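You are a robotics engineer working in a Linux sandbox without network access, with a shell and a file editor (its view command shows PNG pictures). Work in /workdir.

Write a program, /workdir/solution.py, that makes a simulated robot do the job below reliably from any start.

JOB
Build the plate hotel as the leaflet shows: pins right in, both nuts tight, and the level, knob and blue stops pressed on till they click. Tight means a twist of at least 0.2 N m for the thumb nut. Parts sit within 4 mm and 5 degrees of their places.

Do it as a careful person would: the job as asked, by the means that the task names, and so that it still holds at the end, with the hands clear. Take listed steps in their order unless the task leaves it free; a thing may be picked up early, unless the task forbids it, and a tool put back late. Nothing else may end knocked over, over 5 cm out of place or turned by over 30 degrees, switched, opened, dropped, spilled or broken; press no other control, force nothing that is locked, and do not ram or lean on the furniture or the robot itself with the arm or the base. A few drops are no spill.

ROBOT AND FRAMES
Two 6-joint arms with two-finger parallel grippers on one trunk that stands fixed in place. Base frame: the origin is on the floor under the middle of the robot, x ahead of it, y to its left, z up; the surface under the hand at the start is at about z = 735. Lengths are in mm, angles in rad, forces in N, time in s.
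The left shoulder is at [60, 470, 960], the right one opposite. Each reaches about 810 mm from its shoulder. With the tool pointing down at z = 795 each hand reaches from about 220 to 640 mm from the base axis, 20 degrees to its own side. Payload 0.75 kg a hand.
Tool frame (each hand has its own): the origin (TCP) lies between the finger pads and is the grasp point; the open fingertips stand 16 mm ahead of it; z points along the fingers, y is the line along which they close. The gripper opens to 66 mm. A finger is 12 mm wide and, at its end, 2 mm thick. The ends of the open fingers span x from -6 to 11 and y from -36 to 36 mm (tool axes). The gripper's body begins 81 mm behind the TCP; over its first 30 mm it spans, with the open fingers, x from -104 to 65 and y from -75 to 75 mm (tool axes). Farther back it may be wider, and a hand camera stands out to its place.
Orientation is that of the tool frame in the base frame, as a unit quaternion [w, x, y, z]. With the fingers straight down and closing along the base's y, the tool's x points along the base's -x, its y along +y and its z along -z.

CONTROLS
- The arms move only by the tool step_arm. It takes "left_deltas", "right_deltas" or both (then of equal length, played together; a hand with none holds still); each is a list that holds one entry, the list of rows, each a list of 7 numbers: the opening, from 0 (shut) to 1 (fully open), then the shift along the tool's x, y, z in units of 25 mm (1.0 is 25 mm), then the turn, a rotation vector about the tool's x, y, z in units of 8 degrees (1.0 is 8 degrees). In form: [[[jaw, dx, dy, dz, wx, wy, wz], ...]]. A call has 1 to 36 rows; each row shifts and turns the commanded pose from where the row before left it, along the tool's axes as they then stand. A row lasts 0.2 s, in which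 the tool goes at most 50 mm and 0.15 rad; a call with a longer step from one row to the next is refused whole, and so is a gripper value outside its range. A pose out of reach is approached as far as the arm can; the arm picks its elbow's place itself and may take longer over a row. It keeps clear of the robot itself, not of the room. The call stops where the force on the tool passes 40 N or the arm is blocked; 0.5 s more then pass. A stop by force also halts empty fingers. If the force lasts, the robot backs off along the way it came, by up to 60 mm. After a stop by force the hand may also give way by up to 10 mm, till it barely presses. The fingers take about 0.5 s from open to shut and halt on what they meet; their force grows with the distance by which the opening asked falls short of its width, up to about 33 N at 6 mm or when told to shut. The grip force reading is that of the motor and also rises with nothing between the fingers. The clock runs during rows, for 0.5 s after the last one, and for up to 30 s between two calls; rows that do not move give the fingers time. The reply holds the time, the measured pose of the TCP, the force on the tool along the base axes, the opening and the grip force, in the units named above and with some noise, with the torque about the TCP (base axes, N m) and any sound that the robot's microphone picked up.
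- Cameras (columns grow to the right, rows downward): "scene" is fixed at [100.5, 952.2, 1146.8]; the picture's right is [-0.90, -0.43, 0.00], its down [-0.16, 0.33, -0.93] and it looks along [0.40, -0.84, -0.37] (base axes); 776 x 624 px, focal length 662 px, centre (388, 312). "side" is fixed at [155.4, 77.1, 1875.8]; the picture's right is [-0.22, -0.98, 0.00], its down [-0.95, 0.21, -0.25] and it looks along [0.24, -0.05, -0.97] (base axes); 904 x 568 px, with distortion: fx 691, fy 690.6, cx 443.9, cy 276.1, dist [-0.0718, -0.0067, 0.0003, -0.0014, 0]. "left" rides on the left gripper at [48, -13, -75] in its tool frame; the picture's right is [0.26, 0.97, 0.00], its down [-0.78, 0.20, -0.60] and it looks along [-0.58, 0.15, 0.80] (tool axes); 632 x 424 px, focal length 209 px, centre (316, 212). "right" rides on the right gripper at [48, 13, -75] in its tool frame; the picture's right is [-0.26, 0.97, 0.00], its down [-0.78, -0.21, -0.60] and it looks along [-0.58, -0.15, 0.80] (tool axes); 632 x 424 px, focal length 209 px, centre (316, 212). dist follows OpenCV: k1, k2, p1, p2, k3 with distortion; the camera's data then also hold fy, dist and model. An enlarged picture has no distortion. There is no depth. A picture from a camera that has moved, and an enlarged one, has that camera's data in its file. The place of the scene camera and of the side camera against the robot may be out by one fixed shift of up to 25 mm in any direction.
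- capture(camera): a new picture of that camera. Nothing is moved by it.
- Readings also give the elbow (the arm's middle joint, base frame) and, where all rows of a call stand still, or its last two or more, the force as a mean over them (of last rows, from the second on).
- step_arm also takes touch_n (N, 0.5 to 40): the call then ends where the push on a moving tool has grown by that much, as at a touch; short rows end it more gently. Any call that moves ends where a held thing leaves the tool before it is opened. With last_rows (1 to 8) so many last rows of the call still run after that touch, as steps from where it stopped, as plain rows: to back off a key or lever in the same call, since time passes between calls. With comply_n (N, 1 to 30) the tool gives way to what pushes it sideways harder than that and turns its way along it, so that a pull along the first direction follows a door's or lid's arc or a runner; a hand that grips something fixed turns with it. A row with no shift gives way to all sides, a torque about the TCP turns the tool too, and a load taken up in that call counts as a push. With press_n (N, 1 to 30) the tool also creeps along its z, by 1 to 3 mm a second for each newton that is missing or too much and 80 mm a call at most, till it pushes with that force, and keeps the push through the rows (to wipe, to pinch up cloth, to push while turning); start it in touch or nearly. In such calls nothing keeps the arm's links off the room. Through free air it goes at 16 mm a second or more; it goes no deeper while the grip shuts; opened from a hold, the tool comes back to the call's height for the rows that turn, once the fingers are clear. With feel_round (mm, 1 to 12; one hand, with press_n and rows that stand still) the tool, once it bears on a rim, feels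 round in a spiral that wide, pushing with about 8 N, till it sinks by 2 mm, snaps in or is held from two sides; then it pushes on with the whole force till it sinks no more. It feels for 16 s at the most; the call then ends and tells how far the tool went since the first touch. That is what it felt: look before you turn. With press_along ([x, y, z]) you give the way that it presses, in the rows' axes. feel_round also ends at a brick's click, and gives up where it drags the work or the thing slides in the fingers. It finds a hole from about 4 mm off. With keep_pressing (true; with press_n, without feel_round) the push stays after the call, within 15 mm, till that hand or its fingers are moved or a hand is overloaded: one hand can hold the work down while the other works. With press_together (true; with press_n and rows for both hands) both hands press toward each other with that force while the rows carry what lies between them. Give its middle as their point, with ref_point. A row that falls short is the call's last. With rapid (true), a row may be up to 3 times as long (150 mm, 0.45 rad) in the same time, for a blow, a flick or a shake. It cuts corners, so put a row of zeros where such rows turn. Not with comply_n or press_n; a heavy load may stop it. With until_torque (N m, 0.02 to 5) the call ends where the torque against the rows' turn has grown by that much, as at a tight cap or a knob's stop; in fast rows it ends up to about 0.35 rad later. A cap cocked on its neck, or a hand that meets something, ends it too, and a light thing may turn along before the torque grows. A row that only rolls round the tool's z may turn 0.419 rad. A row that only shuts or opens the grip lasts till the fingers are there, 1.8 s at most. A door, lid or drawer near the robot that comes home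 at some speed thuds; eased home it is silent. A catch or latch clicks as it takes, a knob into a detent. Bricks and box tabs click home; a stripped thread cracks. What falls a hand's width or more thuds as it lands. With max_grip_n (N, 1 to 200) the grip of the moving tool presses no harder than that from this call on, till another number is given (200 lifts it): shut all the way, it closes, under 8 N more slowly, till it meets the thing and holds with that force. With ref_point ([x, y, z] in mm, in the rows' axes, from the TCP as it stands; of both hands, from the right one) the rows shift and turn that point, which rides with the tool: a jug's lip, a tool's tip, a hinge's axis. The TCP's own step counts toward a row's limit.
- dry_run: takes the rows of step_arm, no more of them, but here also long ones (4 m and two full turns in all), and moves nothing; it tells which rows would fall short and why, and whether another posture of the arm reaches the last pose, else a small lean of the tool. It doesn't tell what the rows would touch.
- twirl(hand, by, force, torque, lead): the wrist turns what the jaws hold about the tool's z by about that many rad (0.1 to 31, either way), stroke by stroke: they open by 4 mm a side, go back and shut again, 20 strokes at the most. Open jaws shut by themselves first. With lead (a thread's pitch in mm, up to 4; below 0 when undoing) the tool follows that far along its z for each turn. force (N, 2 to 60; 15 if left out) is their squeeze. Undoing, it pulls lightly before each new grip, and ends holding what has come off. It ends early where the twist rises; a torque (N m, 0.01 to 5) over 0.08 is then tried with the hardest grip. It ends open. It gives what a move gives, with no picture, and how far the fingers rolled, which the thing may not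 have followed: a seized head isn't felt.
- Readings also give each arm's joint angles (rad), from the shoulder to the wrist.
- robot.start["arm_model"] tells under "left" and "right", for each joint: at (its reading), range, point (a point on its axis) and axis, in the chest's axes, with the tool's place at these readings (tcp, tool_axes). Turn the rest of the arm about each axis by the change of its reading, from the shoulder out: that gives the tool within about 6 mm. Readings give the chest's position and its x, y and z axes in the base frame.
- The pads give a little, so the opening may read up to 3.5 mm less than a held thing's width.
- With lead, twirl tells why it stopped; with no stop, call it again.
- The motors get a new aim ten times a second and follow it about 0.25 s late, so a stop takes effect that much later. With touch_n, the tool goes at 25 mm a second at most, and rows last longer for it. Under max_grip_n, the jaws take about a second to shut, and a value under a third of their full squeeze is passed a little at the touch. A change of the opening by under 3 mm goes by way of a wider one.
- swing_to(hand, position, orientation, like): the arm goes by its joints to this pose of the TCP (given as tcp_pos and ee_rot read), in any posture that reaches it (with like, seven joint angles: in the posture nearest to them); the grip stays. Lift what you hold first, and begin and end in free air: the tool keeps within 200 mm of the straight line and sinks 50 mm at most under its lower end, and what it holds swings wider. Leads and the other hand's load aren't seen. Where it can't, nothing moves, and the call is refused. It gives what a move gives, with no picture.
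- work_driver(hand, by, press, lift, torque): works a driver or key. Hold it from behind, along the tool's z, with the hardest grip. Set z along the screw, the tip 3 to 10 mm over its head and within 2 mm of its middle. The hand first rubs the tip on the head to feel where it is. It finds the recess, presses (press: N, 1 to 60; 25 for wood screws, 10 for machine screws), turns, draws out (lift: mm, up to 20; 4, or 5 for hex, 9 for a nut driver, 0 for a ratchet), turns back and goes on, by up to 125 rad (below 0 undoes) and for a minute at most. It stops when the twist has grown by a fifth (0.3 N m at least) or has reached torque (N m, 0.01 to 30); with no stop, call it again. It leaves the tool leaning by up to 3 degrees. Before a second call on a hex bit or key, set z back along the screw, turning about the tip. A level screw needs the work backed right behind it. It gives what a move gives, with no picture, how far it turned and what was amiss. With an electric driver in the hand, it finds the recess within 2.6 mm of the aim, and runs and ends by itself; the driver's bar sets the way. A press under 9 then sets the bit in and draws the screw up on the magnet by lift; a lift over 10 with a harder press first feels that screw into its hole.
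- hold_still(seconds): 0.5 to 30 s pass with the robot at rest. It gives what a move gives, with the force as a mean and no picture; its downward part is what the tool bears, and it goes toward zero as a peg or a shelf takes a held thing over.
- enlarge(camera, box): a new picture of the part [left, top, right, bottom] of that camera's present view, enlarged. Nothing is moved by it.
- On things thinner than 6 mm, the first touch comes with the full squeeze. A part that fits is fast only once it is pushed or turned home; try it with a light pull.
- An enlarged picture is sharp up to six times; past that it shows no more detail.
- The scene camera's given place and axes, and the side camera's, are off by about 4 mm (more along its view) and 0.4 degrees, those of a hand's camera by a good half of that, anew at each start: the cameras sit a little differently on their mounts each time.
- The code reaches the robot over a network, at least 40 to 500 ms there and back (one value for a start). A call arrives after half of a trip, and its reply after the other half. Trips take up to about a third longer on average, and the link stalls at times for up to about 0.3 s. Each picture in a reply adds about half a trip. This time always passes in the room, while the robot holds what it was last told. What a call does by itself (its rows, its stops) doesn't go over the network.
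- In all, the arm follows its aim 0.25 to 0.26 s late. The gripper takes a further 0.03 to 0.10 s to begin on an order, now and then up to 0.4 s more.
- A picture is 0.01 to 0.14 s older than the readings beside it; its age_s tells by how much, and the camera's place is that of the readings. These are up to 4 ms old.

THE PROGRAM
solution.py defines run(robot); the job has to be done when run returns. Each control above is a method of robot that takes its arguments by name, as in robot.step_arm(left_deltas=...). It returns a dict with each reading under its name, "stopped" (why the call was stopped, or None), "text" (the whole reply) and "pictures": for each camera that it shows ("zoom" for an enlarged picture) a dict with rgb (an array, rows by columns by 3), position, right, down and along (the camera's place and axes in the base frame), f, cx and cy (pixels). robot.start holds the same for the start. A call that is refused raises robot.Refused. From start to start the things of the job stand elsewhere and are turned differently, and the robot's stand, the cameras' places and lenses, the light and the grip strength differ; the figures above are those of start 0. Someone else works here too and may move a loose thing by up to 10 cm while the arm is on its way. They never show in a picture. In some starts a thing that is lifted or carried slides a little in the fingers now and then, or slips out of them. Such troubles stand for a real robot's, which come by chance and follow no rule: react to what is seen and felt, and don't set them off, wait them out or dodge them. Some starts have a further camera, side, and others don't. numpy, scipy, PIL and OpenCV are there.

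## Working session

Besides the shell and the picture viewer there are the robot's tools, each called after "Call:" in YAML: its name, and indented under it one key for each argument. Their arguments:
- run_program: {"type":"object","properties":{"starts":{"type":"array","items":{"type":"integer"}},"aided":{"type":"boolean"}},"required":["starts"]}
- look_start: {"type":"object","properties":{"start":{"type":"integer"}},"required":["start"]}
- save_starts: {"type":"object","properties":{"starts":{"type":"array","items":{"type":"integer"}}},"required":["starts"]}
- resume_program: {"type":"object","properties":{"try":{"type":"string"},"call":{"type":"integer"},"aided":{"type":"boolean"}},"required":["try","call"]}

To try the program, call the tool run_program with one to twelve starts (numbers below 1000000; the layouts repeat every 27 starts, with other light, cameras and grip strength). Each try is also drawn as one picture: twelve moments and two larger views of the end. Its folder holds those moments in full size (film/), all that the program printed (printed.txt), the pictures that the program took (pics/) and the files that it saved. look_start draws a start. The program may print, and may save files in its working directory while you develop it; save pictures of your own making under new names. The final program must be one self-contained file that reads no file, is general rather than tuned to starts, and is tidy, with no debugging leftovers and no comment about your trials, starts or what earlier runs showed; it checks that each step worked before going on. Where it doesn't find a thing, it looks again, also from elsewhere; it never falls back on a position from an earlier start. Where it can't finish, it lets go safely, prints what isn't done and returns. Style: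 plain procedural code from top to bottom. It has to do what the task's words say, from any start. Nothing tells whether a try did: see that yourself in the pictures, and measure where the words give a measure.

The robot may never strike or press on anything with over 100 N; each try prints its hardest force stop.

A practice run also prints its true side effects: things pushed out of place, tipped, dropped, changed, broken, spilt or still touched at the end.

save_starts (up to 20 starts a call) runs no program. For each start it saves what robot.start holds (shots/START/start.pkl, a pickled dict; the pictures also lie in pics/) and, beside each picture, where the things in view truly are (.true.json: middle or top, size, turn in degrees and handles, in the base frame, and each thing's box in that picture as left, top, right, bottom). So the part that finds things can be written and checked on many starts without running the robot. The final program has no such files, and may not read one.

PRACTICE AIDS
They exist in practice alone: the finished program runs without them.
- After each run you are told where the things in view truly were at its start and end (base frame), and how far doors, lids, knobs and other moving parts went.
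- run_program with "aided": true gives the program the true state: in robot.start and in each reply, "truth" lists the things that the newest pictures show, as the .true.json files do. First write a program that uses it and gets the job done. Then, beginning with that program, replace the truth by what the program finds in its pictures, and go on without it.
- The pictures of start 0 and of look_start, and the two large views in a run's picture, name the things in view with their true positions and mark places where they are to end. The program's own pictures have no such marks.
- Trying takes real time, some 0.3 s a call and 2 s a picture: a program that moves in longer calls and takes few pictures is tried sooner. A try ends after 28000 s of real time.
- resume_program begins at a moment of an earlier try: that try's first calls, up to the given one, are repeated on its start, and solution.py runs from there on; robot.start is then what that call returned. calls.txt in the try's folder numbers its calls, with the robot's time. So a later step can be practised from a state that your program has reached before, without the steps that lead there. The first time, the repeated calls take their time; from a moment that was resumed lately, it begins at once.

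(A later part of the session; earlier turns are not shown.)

```bash
cd /workdir; ls; ls src; wc -l src/*; diff -rq src /tmp/src_051; ls runs | tail -20
```

```text
data
dev
pics
runs
shots
solution.py
src
start0
v
a_base.py
b_shape.py
c_parts.py
d_fit.py
e_track.py
f_arm.py
g_plan.py
h_look.py
i_find.py
j_grip.py
k_work.py
l_nut.py
m_site.py
z_run.py
    88 src/a_base.py
   148 src/b_shape.py
   146 src/c_parts.py
   164 src/d_fit.py
   115 src/e_track.py
   202 src/f_arm.py
   183 src/g_plan.py
   148 src/h_look.py
   296 src/i_find.py
   288 src/j_grip.py
   461 src/k_work.py
    82 src/l_nut.py
   149 src/m_site.py
    96 src/z_run.py
  2566 total
049_start13
049_start14
049_start16
049_start2
049_start4
049_start5
049_start7
050_start12
050_start13
050_start14
050_start16
050_start2
050_start4
050_start5
050_start7
051_start134
051_start135
051_start137
051_start139
051_start141
```

```bash
cd /workdir; cat src/k_work.py
```

```text
# ---------------------------------------------------------------- keeping track of things that stray

def play_of(thing):
    """The covariance by which the thing may stray without being noticed."""
    if thing.parent is None:
        return spread_at(upright_frame(thing), [1.5, 1.5, 0.05, 0.001, 0.001, 0.015])
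    if any(thing.parent is arm.tool for arm in room.arms):
        return spread_at(inv(thing.local) @ shift(PAD), [1.5, 0.1, 1.5, 0.006, 0.06, 0.006])
    spread = [0.3, 0.4, 0.2, 0.015, 0.008, 0.012] if thing.kind == "upright" else [0.4, 0.4, 0.6, 0.015, 0.015, 0.015]
    return spread_at(shift(leading_end(thing.kind)), spread)


def stray(thing, scale):
    """Lets the thing stray by so many times its play: from where it was, or about its home if it has one."""
    kept = 1
    if thing.built and thing.home is not None:
        kept = np.sqrt(max(1 - scale ** 2, 0))
        thing.local = blend(thing.home, thing.local, kept)
    loosen(thing, play_of(thing) * scale ** 2, kept)


def belief():
    return room.cov.copy(), [t.local for t in room.things]


def believe(state):
    room.cov = state[0].copy()
    for thing, local in zip(room.things, state[1]):
        thing.local = local


def follow_up(arm, pictures, thing, least=0.6):
    """Observes a thing that may have strayed, and takes it to have strayed no more than it must."""
    before, fits = belief(), []
    for scale in (0.08, 1, 3.5):
        for loose in [t for t in room.things if rides_on(thing, t)]:
            stray(loose, scale)
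        fit = fit_thing(arm, pictures, thing, thorough=scale > 1)
        fit.state = belief()
        believe(before)
        if fit.count < 12 and scale < 1:
            return None
        if fit.match >= least and fit.surprise < 25:
            fits.append(fit)
    for fit in fits:
        if fit.score + 4 > 0.96 * max(other.score for other in fits):
            believe(fit.state)
            correct(fit.H, fit.S, fit.change, fit.cov)
            return True
    return False


def lies_reversed(arm, pictures, thing):
    """Whether a loose thing fits the pictures better end for end; if so, that is taken in."""
    long = thing.kind in ("nest", "upright", "pin")
    if thing.parent is not None or not (long or (thing.fallen and thing.kind in ("stop", "level"))):
        return False
    before, fits, middle = belief(), [], shift(middle_of(thing.shape))
    for angle in 0, pi:
        flip = rot_z(angle) if thing.kind in ("nest", "pin") else rot_y(angle)
        set_on_table(thing, place(thing) @ middle @ pose(flip) @ inv(middle), 12 if long else 2)
        fits.append((fit_thing(arm, pictures, thing, thorough=long), belief()))
        believe(before)
    (straight, _), (fit, state) = fits
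    if fit.match < 0.75 or (fit.match < straight.match + 0.07 if long else fit.proof < straight.proof + 4):
        return False
    believe(state)
    correct(fit.H, fit.S, fit.change, fit.cov)
    return True


def look_at(arm, thing, margin=12):
    """Whether the thing shows about where and how it is believed to be; None if that is out of sight."""
    pictures = look_over(arm, apply(place(thing), skin_of(thing.shape)), margin)
    return follow_up(arm, pictures, thing) and not lies_reversed(arm, pictures, thing)


def search_round(arm, thing, point):
    """Looks for a missing thing that may have fallen from this point."""
    thing.fallen = thing.kind != "foot" and thing.shape is not TARGET_IN_HOLDER
    for distance, leans, across in (370, (0, 15, 30), EY), (370, (0, 15, 30), EX), (300, (45, 60), None):
        if thing in room.missing and go_and_view(arm, (*point[:2], TABLE), distance, leans, across):
            study(arm, (*point[:2], 320))


def look_again(arm, thing):
    """Looks for a thing that has just been missed: where it was, then on the table round that."""
    if thing in load_of(other_arm(arm)):
        return
    middle = centre_of(thing)
    for distance, leans in (200, (0, 15, 30, 45)), (330, (0, 15, 30)), (260, (30, 45)):
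        if go_and_view(arm, middle, distance, leans):
            if thing in room.things and look_at(arm, thing):
                return
            if not thing.built and thing in room.things:
                lose(thing)
            if (thing in room.missing and find_in_view(arm, shoot_clear_half(arm), thing, (*middle[:2], 170))
                    and make_sure(arm, thing)):
                return
    if thing in room.things:
        lose(thing)
    search_round(arm, thing, middle)


# ---------------------------------------------------------------- taking a part

def steer(arm, goal, point=PAD, tolerance=0.7, tries=3):
    """Brings the tool to the goal, till this point of it is within the tolerance."""
    for _ in range(tries):
        if norm(apply(goal, point) - apply(place(arm.tool), point)) > tolerance and not glide(arm, goal):
            return False
    return True


def holds(arm, width):
    return max(width - 5, 1.2) < arm.width < width + 4


def reach_for(hand, thing, grip, approach):
    """Comes by these joint angles and shuts the fingers on the thing. Backs away and looks if that fails."""
    arm = hand.arm
    arm.jaw = min(hand.opening, OPEN)
    if not travel(arm, approach):
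        return False
    seen = look_at(arm, thing)
    if seen or (seen is None and thing.fallen):
        goal = place(thing) @ grip
        if glide(arm, goal @ shift(0, 0, -12), 14) and steer(arm, goal, PAD, 1.2):
            set_jaw(arm, 0)
            if holds(arm, hand.width):
                return True
        let_go(arm, hand.opening)
        if look_at(arm, thing):
            return False
    look_again(arm, thing)
    return False


def let_go(arm, opening):
    """Opens the fingers, leaves what they held where it is and backs away."""
    set_jaw(arm, opening - 2)
    T = place(arm.tool)
    return any(glide(arm, shift(0, 0, up) @ T @ shift(0, 0, -back))
               for back, up in ((50, 0), (30, 0), (20, 20), (0, 25)))


def grasp(plan, approach):
    """Grips the part where it is; the fingers centre and square it between them."""
    arm, part, grip, room.heard = plan.arm, plan.part, plan.pick.squared, ""
    park(other_arm(arm))
    if not reach_for(plan, part, plan.pick.grip, approach):
        return False
    if part.shape is TARGET_IN_HOLDER:
        add_thing("holder", None, place(part))
        part.shape = KINDS["target"].shape
    hand_over(part, arm.tool)
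    part.built, part.local = False, part.local @ plan.pick.grip @ inv(grip)
    pads = inv(part.local) @ shift(PAD)
    loosen(part, spread_at(pads, [0.3, 2.5, 0.3, 0.04, 0.01, 0.06]))
    measure(part, arm.tool, inv(grip), spread_at(pads, [30, 0.15, 30, 0.006, 1, 0.006]))
    return True


def take(plan):
    """Grips and lifts the part. One that is then held, but not seen where it should be, is put back."""
    if not grasp(plan, plan.pick.path[1]):
        return False
    arm, part, low = plan.arm, plan.part, place(plan.arm.tool)
    glide(arm, shift(plan.pick.poses[2][:3, 3] - plan.pick.poses[0][:3, 3]) @ low)
    if look_at(arm, part, 8):
        return True
    set_jaw(arm, 0, 3)
    if part.kind == "target" or not holds(arm, plan.width) or look_at(arm, part, 8) is not False:
        return True
    glide(arm, low)
    hand_over(part, None)
    let_go(arm, plan.opening)
    look_again(arm, part)
    return False


# ---------------------------------------------------------------- fitting a part

SNAP_FITS = "knob", "stop", "level"


def tool_at(plan, offset):
    """The tool's pose that holds the part at this offset from its seat."""
    return seat_pose(plan.seat) @ shift(offset) @ plan.put.symmetry @ inv(plan.part.local @ plan.pick.symmetry)


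def offset_of(plan):
    """Where the part's leading end is, from where it belongs."""
    tip = leading_end(plan.part.kind)
    return apply(inv(seat_pose(plan.seat)) @ place(plan.part), tip) - tip


def still_out(plan):
    return -offset_of(plan) @ plan.seat.way


def way_in_hand(plan):
    return (inv(place(plan.arm.tool)) @ seat_pose(plan.seat))[:3, :3] @ plan.seat.way


def has_snapped(plan):
    """Whether a snap fit has clicked since it was gripped, and has not popped out since."""
    return plan.seat.kind in SNAP_FITS and max(map(room.heard.rfind, ("snap", "click"))) > room.heard.rfind("pop")


def has_entered(plan):
    inside = still_out(plan) < plan.seat.depth - 3 and norm(np.cross(offset_of(plan), plan.seat.way)) < 6
    return inside or has_snapped(plan)


def is_home(plan):
    """Whether the part is right in and square; a long one must not be turned aside either."""
    kind, way = plan.seat.kind, plan.seat.way
    tilt = turn_vector(inv(seat_pose(plan.seat) @ plan.put.symmetry @ inv(plan.pick.symmetry)) @ place(plan.part))
    aside = {"nest": 2.3, "upright": 6, "bar": 6, "post": 6, "target": 6}.get(kind, 360)
    return (norm(offset_of(plan)) < 4 and still_out(plan) < 2.5
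            and norm(np.cross(tilt, way)) < radians(6) and abs(tilt @ way) < radians(aside))


def look_at_fit(plan):
    """Looks at the part's leading end and at the mouth of its seat. False if either isn't there."""
    arm, part, seat = plan.arm, plan.part, plan.seat
    tip = leading_end(part.kind)
    points = [apply(place(part), tip), apply(seat_pose(seat), tip - seat.depth * seat.way)]
    pictures = look_over(arm, points, np.clip(size_of(part.shape) / 1.5, 22, 34))
    return False not in [follow_up(arm, pictures, thing) for thing in (part, seat.parent)]


def search_pattern(way):
    """Offsets across the way, from the middle outward."""
    a, b = [axis for axis in np.eye(3) if axis @ way == 0]
    rings = (0, 3), (1.2, 5), (2.3, 4)
    return [r * (a * cos(2.4 * k + r) + b * sin(2.4 * k + r)) for r, count in rings for k in range(count)]


def hover(plan, aside):
    """Holds the part a little before the mouth of its seat. False if the hand cannot."""
    for height in 11, 5:
        if can_go_on(plan) and glide(plan.arm, tool_at(plan, aside - plan.seat.way * (plan.seat.depth + height))):
            plan.outside = plan.arm.q
            return True
    return False


def sink_to_mouth(plan, aside):
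    """Brings the part just short of the mouth in short steps, so that no joint turns back."""
    seat, corrections = plan.seat, 0
    for _ in range(6):
        above = still_out(plan) - seat.depth
        corrections += above < 4.5
        if corrections > 2 or (corrections and norm(np.cross(offset_of(plan) - aside, seat.way)) < 0.7):
            break
        height = min(above - 0.3, max(3.5, 0.55 * above))
        glide(plan.arm, tool_at(plan, aside - seat.way * (seat.depth + height)))


def enter(plan, aside, feel):
    """Tries to bring the part's leading end into the mouth of its seat, if need be by feel.

    Returns by how much it drifted aside on the way.
    """
    arm, seat, drift = plan.arm, plan.seat, np.zeros(3)
    look_at_fit(plan)
    sink_to_mouth(plan, aside)
    if holds(arm, plan.width):
        shove(arm, line_to(arm, tool_at(plan, aside - seat.way * (seat.depth - 6.5)), 2.5))
        if not has_entered(plan):
            drift = np.cross(seat.way, np.cross(offset_of(plan) - aside, seat.way))
            relax(arm)
            if feel:
                command(arm, [arm.aim], press_n=3, feel_round=3, press_along=way_in_hand(plan).tolist())
                stand_easy(arm)
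        look_at_fit(plan)
    return drift


def push_along(plan, newtons):
    force = way_in_hand(plan) * newtons
    press(plan.arm, np.r_[force, np.cross(PAD, force)])


def push_home(plan):
    """Slides the entered part to the end of its way and presses it there.

    A snap fit is pressed till it clicks, and lightly from then on, since it comes off at a slight pull.
    """
    arm, seat = plan.arm, plan.seat
    if not has_snapped(plan):
        shove(arm, line_to(arm, tool_at(plan, seat.way * 2), 5))
    for newtons in (8, 13, 18, 23, 27) if seat.kind in SNAP_FITS else (seat.force,):
        if not has_snapped(plan):
            push_along(plan, newtons)
    if seat.kind in SNAP_FITS:
        push_along(plan, 4)
    else:
        relax(arm)
    if not has_snapped(plan):
        look_at_fit(plan)
    return has_snapped(plan) if seat.kind in SNAP_FITS else is_home(plan)


def can_go_on(plan):
    """Whether the part is still held, and so that the hand can bring it home."""
    q = joints_for(plan.arm, tool_at(plan, 2 * plan.seat.way))
    return (holds(plan.arm, plan.width) and q is not None
            and gap(arm_bodies(plan.arm, q, plan.width)[2:4], all_but([plan.part]), 2) >= 2)


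def insert(plan):
    """Brings the held part home from the stage, or from where it already is; else takes it back to the stage.

    A snap fit that is in but has twice not clicked is left there, to be gripped anew.
    """
    arm, seat = plan.arm, plan.seat
    drift, pushes = np.zeros(3), 0
    for count, aside in enumerate(search_pattern(seat.way)):
        if count or not has_entered(plan):
            aside = aside - 0.6 * np.clip(drift, -2, 2)
            if not hover(plan, aside):
                break
            drift = enter(plan, aside, count in (5, 9) and len(KINDS[seat.kind].turns) == 24)
        if not can_go_on(plan):
            break
        pushes += has_entered(plan)
        if has_entered(plan) and (push_home(plan) or (pushes > 1 and is_home(plan))):
            return True
    if holds(arm, plan.width):
        follow(arm, steps_between(arm, arm.q, plan.outside, 8, 0.1))
        glide(arm, shift(seat_pose(seat)[:3, :3] @ (seat.stage + seat.way * (seat.depth + 8))) @ place(arm.tool))
    return False


def carry(plan):
    """Takes the held part to the stage of its seat."""
    for _ in range(3):
        plan.outside = joints_for(plan.arm, tool_at(plan, plan.seat.stage))
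        if holds(plan.arm, plan.width) and plan.outside is not None and travel(plan.arm, plan.outside):
            return holds(plan.arm, plan.width)
    return False


def release(plan):
    """Leaves the part in its seat, and looks whether it stays there."""
    arm, part, seat = plan.arm, plan.part, plan.seat
    hand_over(part, seat.parent)
    part.built, part.plan = seat.parent is not None, plan
    home = seat.home @ plan.put.symmetry @ inv(plan.pick.symmetry)
    if part.built:
        part.home = None if part.kind == "nut" else home
        loosen(part, play_of(part))
        measure(part, seat.parent, home, play_of(part))
    else:
        set_on_table(part, shift(*part.local[:2, 3] - home[:2, 3], 0) @ home, 3)
    let_go(arm, plan.opening)
    part.fast = has_snapped(plan)
    if not look_at(arm, part):
        look_again(arm, part)


def set_down(plan):
    """Lowers the held part onto its spot on the table."""
    arm, way = plan.arm, plan.seat.way
    look_at(arm, plan.part, 8)
    steer(arm, tool_at(plan, -4 * way))
    shove(arm, line_to(arm, tool_at(plan, 3 * way), 3))
    relax(arm)
    release(plan)


def give_up(plan):
    """Gets rid of a part that did not go in: puts it on a free spot, or else back, and looks how it lies."""
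    arm, part = plan.arm, plan.part
    if holds(arm, plan.width):
        room.letdowns += [plan.pick.poses[0], plan.put.poses[0]]
        grip = shift(4 * KINDS[part.kind].rest[2, :3]) @ inv(part.local @ plan.pick.symmetry)
        held, obstacles = Record(**{**vars(plan), "grip": grip, "total": 0}), gather(surroundings(arm))
        downs = filter(None, (with_put(held, spot, obstacles, 3) for spot in free_spots(part)))
        for down in itertools.islice(downs, 8):
            if holds(arm, plan.width) and carry(down):
                return set_down(down)
    if holds(arm, plan.width) and travel(arm, plan.pick.path[2]):
        glide(arm, shift(0, 0, 3 - height_of(moving_bodies(arm, arm.q, plan.opening))) @ place(arm.tool))
    hand_over(part, None)
    lose(part)
    let_go(arm, plan.opening)
    search_round(arm, part, centre_of(part))


def fit_in(plan):
    """Inserts the held part and lets go of it. One that slips there may have stayed in the seat."""
    if insert(plan) or not holds(plan.arm, plan.width):
        release(plan)
    else:
        give_up(plan)


def seek_foot(plan):
    """Puts the held part down, clear of wherever the foot may have been moved to, and looks for that."""
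    foot = things_of("foot")[0]
    leeway = add_thing("leeway", None, place(foot))
    give_up(plan)
    room.things.remove(leeway)
    look_again(plan.arm, foot)


def deliver(plan):
    """Takes the held part to its seat, or to a spot on the table."""
    if plan.seat.parent is not None:
        plan.part.seat = plan.seat
    if not carry(plan):
        give_up(plan)
    elif plan.seat.parent is None:
        set_down(plan)
    elif look_at_fit(plan) or look_at_fit(plan):
        fit_in(plan)
    elif look_at(plan.arm, plan.seat.parent) is False:
        seek_foot(plan)
    else:
        give_up(plan)


def move_part(plan):
    if take(plan):
        deliver(plan)
    else:
        room.letdowns.append(plan.pick.poses[0])


def pass_over(part, seats):
    """Turns a part the right way up by passing it from hand to hand. False if there is no way to."""
    passes = by_cost(itertools.islice(passes_for(part, seats), 20))
    if passes and take(passes[0].give):
        give, get = passes[0].give, passes[0].get
        held_out = travel(give.arm, give.put.path[0]) and holds(give.arm, give.width)
        get = held_out and with_pick(get, part, gather(surroundings(get.arm, [part])))
        if get and grasp(get, get.pick.path[1]):
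            let_go(give.arm, give.opening)
            park(give.arm)
            look_at(get.arm, part, 8)
            deliver(get)
        else:
            park(other_arm(give.arm))
            give_up(give)
    return bool(passes)


def press_in_again(part):
    """Grips a part that is in its seat and pushes it home once more.

    A snap fit that is home, and makes no sound under the full force, has clicked unheard before.
    """
    plan = part.plan
    approach = joints_for(plan.arm, place(part) @ plan.pick.grip @ shift(0, 0, -50))
    if approach is not None and grasp(plan, approach):
        fit_in(plan)
        part.fast = part.built and (part.fast or (is_home(plan) and "pop" not in room.heard))
```

```bash
cd /workdir; cat src/a_base.py src/f_arm.py src/g_plan.py
```

```text
"""Builds the plate hotel.

The hand cameras fit edge models of the parts to their pictures. Every grip and
every fit is planned against a model of the room, steered by those pictures and
checked before the next one begins. Lengths are in mm, angles in rad.
"""
import functools
import itertools
from types import SimpleNamespace as Record

import cv2
import numpy as np
from numpy import cos, pi, radians, sin
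from numpy.linalg import inv, norm
from scipy.spatial import ConvexHull
from scipy.spatial.transform import Rotation

cv2.setNumThreads(1)
EX, EY, EZ = np.eye(3)


# ---------------------------------------------------------------- poses

def rot_x(a):
    return np.array([[1, 0, 0], [0, cos(a), -sin(a)], [0, sin(a), cos(a)]])


def rot_y(a):
    return np.array([[cos(a), 0, sin(a)], [0, 1, 0], [-sin(a), 0, cos(a)]])


def rot_z(a):
    return np.array([[cos(a), -sin(a), 0], [sin(a), cos(a), 0], [0, 0, 1]])


def turn(vector):
    return cv2.Rodrigues(np.array(vector, float))[0]


def turn_vector(R):
    return Rotation.from_matrix(R[:3, :3]).as_rotvec()


def pose(R=np.eye(3), p=(0, 0, 0)):
    T = np.eye(4)
    T[:3, :3] = R
    T[:3, 3] = p
    return T


def shift(x, y=None, z=None):
    return pose(p=x if y is None else (x, y, z))


def twist_pose(d):
    return pose(turn(d[3:]), d[:3])


def screw_pose(d):
    """The pose that a steady motion by the twist d ends in."""
    return np.linalg.matrix_power(twist_pose(d / 64), 64)


def twist_of(T):
    return np.r_[T[:3, 3], turn_vector(T)]


def apply(T, points):
    return np.asarray(points, float) @ T[:3, :3].T + T[:3, 3]


def blend(A, B, t):
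    return pose(A[:3, :3] @ turn(t * turn_vector(A[:3, :3].T @ B[:3, :3])),
                A[:3, 3] + t * (B[:3, 3] - A[:3, 3]))


def unit(v):
    return v / np.maximum(norm(v, axis=-1, keepdims=True), 1e-12)


def ramp(value, lo, hi):
    return np.clip((value - lo) / (hi - lo), 0, 1).astype(np.float32)


def yaw_of(T):
    return np.arctan2(T[1, 0], T[0, 0])


# ---------------------------------------------------------------- the arms
# q holds the six joint angles as the motors read them. The soft joints trail their command
# by a sag and by the friction band, so the command runs that much ahead of the path.

UPPER_ARM, FOREARM, WRIST, BEND, OPEN = 305.85, 300.0, 199.75, 0.19596, 66.0
LOWEST = np.array([-2.9, -1.7, 0.5, -2.9, 0.22, -2.9])
HIGHEST = np.array([2.9, 1.2, 2.9, 2.9, 2.1, 2.9])
STIFFNESS = np.array([72, 240, 210, 30, 130, 9]) * 1e3
WANDER = np.array([1.0, 1.0, 1.0, 2.5, 2.0, 2.5]) / 1e3


def link_poses(arm, q):
    s = arm.side
    upper = pose(rot_z(s * q[0]) @ rot_y(q[1] + BEND), (60, -470 * s, 960))
    fore = upper @ pose(rot_y(q[2] - BEND), (0, 0, UPPER_ARM))
    wrist = fore @ pose(rot_z(s * q[3]) @ rot_y(q[4]) @ rot_z(s * q[5]), (0, 0, FOREARM))
    return upper, fore, wrist @ shift(0, 0, WRIST)


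def tool_pose(arm, q):
    return link_poses(arm, q)[2]


def jacobian(arm, q):
    """The tool's twist, in its own frame, for a turn of each joint."""
    upper, fore, tool = [inv(tool_pose(arm, q)) @ T for T in link_poses(arm, q)]
    s = arm.side
    axes = np.array([s * upper[:3, :3] @ rot_y(-q[1] - BEND) @ EZ, upper[:3, 1], fore[:3, 1], s * fore[:3, 2],
                     rot_z(-s * q[5]) @ EY, s * EZ])
    points = np.array([upper[:3, 3], upper[:3, 3], fore[:3, 3]] + [-WRIST * EZ] * 3)
    return np.c_[np.cross(points, axes), axes].T


def joints_for(arm, T):
    """The motor angles that truly bring the tool to T, or None."""
    s, T = arm.side, inv(place(arm.parent)) @ T @ inv(arm.tool.local)
    wrist = T[:3, 3] - WRIST * T[:3, 2] - (60, -470 * s, 960)
    fold = (wrist @ wrist - UPPER_ARM ** 2 - FOREARM ** 2) / (2 * UPPER_ARM * FOREARM)
    if abs(fold) > 1:
        return None
    heading, elbow = np.arctan2(wrist[1], wrist[0]), np.arccos(fold)
    pitch = np.arctan2(norm(wrist[:2]), wrist[2]) - np.arctan2(FOREARM * sin(elbow), UPPER_ARM + FOREARM * fold)
    M = (rot_z(heading) @ rot_y(pitch + elbow)).T @ T[:3, :3]
    q = np.array([s * heading, pitch - BEND, elbow + BEND, s * np.arctan2(M[1, 2], M[0, 2]),
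                  np.arccos(np.clip(M[2, 2], -1, 1)), s * np.arctan2(M[2, 1], -M[2, 0])]) - arm.offsets
    return q if (q > LOWEST).all() and (q < HIGHEST).all() else None


def true_pose(arm, q):
    return place(arm.parent) @ tool_pose(arm, q + arm.offsets) @ arm.tool.local


def set_joints(arm, q):
    """Takes in new motor angles. What the offsets do not explain fades as the arm moves."""
    step = twist_of(inv(tool_pose(arm, arm.q)) @ tool_pose(arm, q))
    kept = np.exp(-norm(step[:3]) / 200 - norm(step[3:]) / 0.8)
    arm.q, arm.basis, arm.local = q, jacobian(arm, q + arm.offsets), tool_pose(arm, q + arm.offsets)
    arm.tool.local = blend(np.eye(4), arm.tool.local, kept)
    noise = (arm.basis * WANDER ** 2) @ arm.basis.T + np.diag([0.2] * 3 + [0] * 3)
    loosen(arm.tool, (1 - kept ** 2) * noise, kept)


def read_joints(arm, reply):
    """The joint readings, refined by the finer reading of the tool's position."""
    q = np.delete(reply[arm.name + "_joint angles"], 2)
    miss = apply(inv(tool_pose(arm, q)), reply[arm.name + "_tcp_pos"])
    J = jacobian(arm, q)[:3]
    return q + J.T @ np.linalg.solve(J @ J.T + 100 * np.eye(3), miss)


def listen(reply):
    room.heard += reply["text"].partition("heard:")[2].partition("\n")[0]
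    return reply


def take_reply(reply):
    for arm in room.arms:
        if arm.name + "_tcp_pos" in reply:
            set_joints(arm, read_joints(arm, reply))
            arm.width = float(reply[arm.name + "_grip_width"])
    return listen(reply)


def sag_and_band(q):
    """By how much the command has to lead the joints to bear the arm's weight, and to overcome friction."""
    load = 8.1 * sin(q[1] + BEND) + 4.8 * sin(q[1] + q[2])
    return np.array([[0, -2.3 * load, -7.5, 0, 0, 0], [1.9, 4 + abs(load), 5, 3, 2, 2.5]]) / 1e3


def stand_easy(arm):
    """Takes it that the command just bears the arm where it is."""
    arm.goal, arm.strain, arm.aim = arm.q, np.zeros(6), arm.q + sag_and_band(arm.q)[0]


def add_arm(name, stand, start):
    base = add_node(stand, np.eye(4), [1.5, 1.5, 1.5, 0.002, 0.002, 0.002])
    arm = add_node(base, np.eye(4), [0.015, 0.02, 0.025, 0.05, 0.06, 0.06], name=name, offsets=np.zeros(6),
                   side=-1 if name == "left" else 1, width=OPEN, jaw=OPEN)
    arm.q = read_joints(arm, start)
    stand_easy(arm)
    arm.tool = add_node(arm, np.eye(4), [0.8, 0.8, 0.5, 0.003, 0.003, 0.003])
    arm.mount = inv(tool_pose(arm, arm.q)) @ make_picture(start["pictures"][name]).pose
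    arm.camera = add_node(arm.tool, arm.mount, [2.5, 2.5, 2.5, 0.005, 0.005, 0.005])
    set_joints(arm, arm.q)
    return arm


def steps_between(arm, a, b, length, angle):
    """Joint angles from a (left out) to b, in steps that move the tool no more than that."""
    count = 1
    while True:
        path = [a + (b - a) * k / count for k in range(count + 1)]
        poses = [tool_pose(arm, q) for q in path]
        moves = np.array([twist_of(inv(A) @ B) for A, B in zip(poses, poses[1:])])
        excess = max(norm(moves[:, :3], axis=1).max() / length, norm(moves[:, 3:], axis=1).max() / angle)
        if excess <= 1:
            return path[1:]
        count = int(count * excess) + 1


def play(moves, **options):
    """Plays pairs of an arm and its commanded joint angles. Returns False if the robot stopped the move."""
    for first in range(0, len(moves[0][1]), 36):
        rows, before = {}, [arm.aim for arm in room.arms]
        for arm, aims in moves:
            for q in aims[first:first + 36]:
                step = twist_of(inv(tool_pose(arm, arm.aim)) @ tool_pose(arm, q))
                row = [float(v) for v in (arm.jaw / OPEN, *step[:3] / 25, *step[3:] / radians(8))]
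                rows.setdefault(arm.name + "_deltas", [[]])[0].append(row)
                arm.aim = q
        try:
            reply = take_reply(room.robot.step_arm(**rows, **options))
        except room.robot.Refused:
            room.arms[0].aim, room.arms[1].aim = before
            return False
        if reply["stopped"] or "out of reach" in reply["text"]:
            for arm, _ in moves:
                stand_easy(arm)
            return False
    return True


def command(arm, aims, **options):
    return play([(arm, [q for a, b in zip([arm.aim] + aims, aims) for q in steps_between(arm, a, b, 48, 0.147)])],
                **options)


def aims_for(arm, path):
    """The commanded joint angles that take the arm along the path."""
    aims = []
    for q in path:
        moving = np.abs(q - arm.goal) > 4e-4
        arm.goal, arm.strain = np.where(moving, q, arm.goal), np.where(moving, np.sign(q - arm.goal), arm.strain)
        sag, band = sag_and_band(arm.goal)
        aims.append(arm.goal + sag + band * arm.strain)
    return aims + aims[-1:]


def bear_on(arm, path, **options):
    """Commands the path of joint angles, even if something holds the tool back."""
    return command(arm, aims_for(arm, path), **options)


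def follow(arm, path):
    """Moves through free air along the path of joint angles."""
    sag, band = sag_and_band(arm.q)
    arm.goal, arm.strain = arm.q, np.clip((arm.aim - arm.q - sag) / band, -1, 1)
    done = bear_on(arm, path)
    sag, band = sag_and_band(arm.q)
    arm.goal, arm.aim = arm.q, arm.q + sag + band * arm.strain
    return done


def slackened(arm, aims):
    """The aims, and after a pause one without the lead against friction: so nothing creeps on between calls."""
    arm.strain = np.zeros(6)
    return aims + aims[-1:] * 2 + [arm.goal + sag_and_band(arm.goal)[0]]


def shove(arm, path):
    """Pushes along the path of joint angles, if there is one, as far as the tool will go."""
    command(arm, slackened(arm, aims_for(arm, path or [arm.q])))


def press(arm, wrench):
    """Pushes with this force and torque (N and N mm, in the tool's frame) from where the tool is."""
    spring = jacobian(arm, arm.q).T @ wrench / STIFFNESS
    sag, band = sag_and_band(arm.q)
    arm.goal = arm.q + spring
    aim = arm.goal + sag + band * np.tanh(spring / band)
    command(arm, slackened(arm, [arm.aim + (aim - arm.aim) * share for share in (1 / 3, 2 / 3, 1, 1)]))


def relax(arm):
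    """Takes all push off the tool, which stays where it is."""
    command(arm, [arm.q + sag_and_band(arm.q)[0]] * 2)
    arm.goal, arm.strain = arm.q, np.zeros(6)


def set_jaw(arm, width, rows=1):
    arm.jaw = float(np.clip(width, 0, OPEN))
    command(arm, [arm.aim] * rows)
# ---------------------------------------------------------------- keeping clear
# A body is a pair of a shape and its pose in the room.

LIFTS = [(0, 0), (0.12, 0), (0.25, 0), (0.2, 0.4), (0.4, 0.2), (0.55, 0.5)]
GATES = [(-80, 0, 10), (-80, 70, 10), (-80, 150, 10), (-80, 150, -50), (0, 140, 10), (-140, 60, -40),
         (-140, 150, -100), (-70, 220, -110)]


def skin_of(shape):
    """Points along the shape's edges, thinned out for distance checks."""
    if not hasattr(shape, "skin"):
        points = np.vstack(shape.corners + [shape.all_samples[:, :3]])
        cell = np.clip(size_of(shape) / 40, 3, 12)
        shape.skin = points[np.unique(points // cell, axis=0, return_index=True)[1]]
    return shape.skin


def gather(bodies):
    """Prepares bodies for many distance checks."""
    poses = np.array([T for _, T in bodies]).reshape(-1, 4, 4)
    return Record(bodies=bodies, back=inv(poses), lo=np.array([s.lo for s, _ in bodies]).reshape(-1, 3),
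                  hi=np.array([s.hi for s, _ in bodies]).reshape(-1, 3))


def reach_into(shape, points, limit):
    points = points[((points > shape.lo - limit) & (points < shape.hi + limit)).all(1)]
    return min(limit, depth_outside(shape, points).min()) if len(points) else limit


def gap(bodies, obstacles, limit):
    """The least distance of the bodies from the gathered obstacles, if that is under limit."""
    for shape, T in bodies:
        M = obstacles.back @ T
        middle = M[:, :3, :3] @ middle_of(shape) + M[:, :3, 3]
        half = np.abs(M[:, :3, :3]) @ (shape.hi - shape.lo) / 2 + limit
        for i in np.flatnonzero(((middle + half > obstacles.lo) & (middle - half < obstacles.hi)).all(1)):
            other = obstacles.bodies[i][0]
            limit = reach_into(other, apply(M[i], skin_of(shape)), limit)
            limit = reach_into(shape, apply(inv(M[i]), skin_of(other)), limit)
            if limit <= 0:
                return limit
    return limit


def height_of(bodies):
    return min((skin_of(shape) @ T[2, :3]).min() + T[2, 3] for shape, T in bodies) - TABLE


def finger_bodies(T, width):
    return [(FINGERS[s], T @ shift(0, s * width / 2, 0)) for s in BOTH]


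def arm_bodies(arm, q, width):
    """The fingers, the hand and the two limbs."""
    base = place(arm.parent)
    upper, fore, tool = link_poses(arm, q + arm.offsets)
    T = base @ tool @ arm.tool.local
    return finger_bodies(T, width) + [(HAND, T), (LIMB, base @ fore), (LIMB, base @ upper)]


def other_arm(arm):
    return room.arms[arm is room.arms[0]]


def load_of(arm):
    return [t for t in room.things if rides_on(t, arm.tool)]


def surroundings(arm, without=()):
    """The bodies that this arm has to keep clear of."""
    other = other_arm(arm)
    return ([body_of(t) for t in room.things
             if not any(rides_on(t, node) for node in (arm.tool, *without))]
            + arm_bodies(other, other.q, other.width))


def moving_bodies(arm, q, width):
    T = true_pose(arm, q) @ inv(place(arm.tool))
    return arm_bodies(arm, q, width)[:4] + [(t.shape, T @ place(t)) for t in load_of(arm)]


def clearance(arm, q, width, obstacles, limit):
    bodies = moving_bodies(arm, q, width)
    return gap(bodies, obstacles, min(limit, height_of(bodies)))


def way_is_clear(arm, stops, obstacles, margin):
    """Whether the way through these joint angles keeps the margin, which narrows toward its ends.

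    It must not lead the wrist over the shoulder, where the arm would swing round.
    """
    if min(UPPER_ARM * sin(q[1] + BEND) + FOREARM * sin(q[1] + q[2]) for q in stops[1:-1]) < 80:
        return False
    width = max(arm.jaw, arm.width)
    path = [q for a, b in zip(stops, stops[1:]) for q in steps_between(arm, a, b, 14, 0.09)]
    spare = [clearance(arm, q, width, obstacles, margin) for q in (stops[0], stops[-1])]
    for k in sorted(range(len(path)), key=lambda k: k * 0.618034 % 1):
        needed = min(margin, spare[0] - 1 + 1.5 * k, spare[1] - 1 + 1.5 * (len(path) - 1 - k))
        if clearance(arm, path[k], width, obstacles, margin) < needed:
            return False
    return True


def raised(q, amounts):
    """q with the shoulder raised and the elbow folded by these angles."""
    return np.clip(q + [0, -amounts[0] - amounts[1] / 2, amounts[1], 0, 0, 0], LOWEST, HIGHEST)


def drop_risk(arm, a, b):
    """How bad it would be if the load fell between these joint angles.

    It is worse from high up, at the table's front edge, and onto the foot or behind it.
    """
    points = np.array([true_pose(arm, q)[:3, 3] for q in steps_between(arm, a, b, 40, 0.135)])
    x, y, z = apply(inv(place(things_of("foot")[0])), points).T
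    return (0.5 + z / 120 + 2 * ramp(points[:, 0], 260, 190)
            + ramp(np.abs(x), 210, 130) * (2 * ramp(y, -170, -100) + 3 * ramp(y, 0, 70))).sum()


def ways_with_load(arm, goal):
    """Pairs of joint angles to pass through; first those that keep the load low and come to the goal from the front."""
    firsts = [np.r_[raised(arm.q, lift)[:3], q[3:]] for lift in LIFTS[:4] for q in (arm.q, goal)]
    lasts = [joints_for(arm, shift(x, -arm.side * y, z) @ true_pose(arm, goal)) for x, y, z in GATES]
    lasts = [q for q in lasts if q is not None and np.abs(q - goal).max() < 1] + [raised(goal, lift) for lift in LIFTS]
    before, after = [drop_risk(arm, arm.q, q) for q in firsts], [drop_risk(arm, q, goal) for q in lasts]
    ways = [(a + drop_risk(arm, first, last) + b, first, last)
            for (a, first), (b, last) in itertools.product(zip(before, firsts), zip(after, lasts))]
    return [way[1:] for way in sorted(ways, key=lambda way: way[0])]


def find_way(arm, goal):
    """Joint angles to pass through on the way to goal, or None."""
    obstacles, chance = gather(surroundings(arm)), np.random.RandomState(0)
    lifts = sorted(itertools.product(LIFTS, LIFTS), key=np.sum) + list(chance.uniform((-0.1, -0.4), (0.7, 1), (60, 2, 2)))
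    ways = ways_with_load(arm, goal) if load_of(arm) and things_of("foot") else []
    ways += [(raised(arm.q, first), raised(goal, last)) for first, last in lifts]
    for margin, way in itertools.product((24, 12), ways):
        if way_is_clear(arm, [arm.q, *way, goal], obstacles, margin):
            return [arm.q, *way, goal]
    return None


def eased(arm, stops):
    """A path through the stops that starts and ends slowly."""
    fine = np.array([stops[0]] + [q for a, b in zip(stops, stops[1:]) for q in steps_between(arm, a, b, 6, 0.02)])
    moves = np.array([twist_of(inv(tool_pose(arm, a)) @ tool_pose(arm, b)) for a, b in zip(fine, fine[1:])])
    cost = np.r_[0, np.cumsum(np.maximum(norm(moves[:, :3], axis=1) / 40, norm(moves[:, 3:], axis=1) / 0.135) + 1e-9)]
    count = int(cost[-1] + 2.5)
    pace = np.minimum(np.minimum(np.arange(count) + 1, count - np.arange(count) - 0.4), 2.5)
    return list(np.array([np.interp(np.cumsum(pace) / pace.sum() * cost[-1], cost, j) for j in fine.T]).T)


def travel(arm, goal):
    stops = find_way(arm, goal)
    return stops is not None and follow(arm, eased(arm, stops))


def line_to(arm, T, step=8, start=None):
    """Joint angles that take the tool straight to T, or None."""
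    start = place(arm.tool) if start is None else start
    move = twist_of(inv(start) @ T)
    count = int(max(norm(move[:3]) / step, norm(move[3:]) / 0.1)) + 1
    path = [joints_for(arm, blend(start, T, (k + 1) / count)) for k in range(count)]
    if any(q is None for q in path) or np.abs(np.diff([path[0]] + path, axis=0)).max() > 0.8:
        return None
    return path


def glide(arm, T, step=8):
    path = line_to(arm, T, step)
    return path is not None and follow(arm, path)


def park(arm):
    goal = np.array([-0.25, -0.6, 1.9, 0, 1.3, 0])
    if np.abs(arm.q - goal)[:3].max() > 0.1 and not load_of(arm):
        travel(arm, np.r_[goal[:5], arm.q[5]])


def awkwardness(q):
    """A cost for postures near the arm's limits or a straight wrist."""
    near = np.minimum(q - LOWEST, HIGHEST - q)
    return np.square(np.maximum(1 - near / [0.3, 0.2, 0.35, 0.3, 0.35, 0.3], 0)).sum() + 0.1 * abs(q[3])
```

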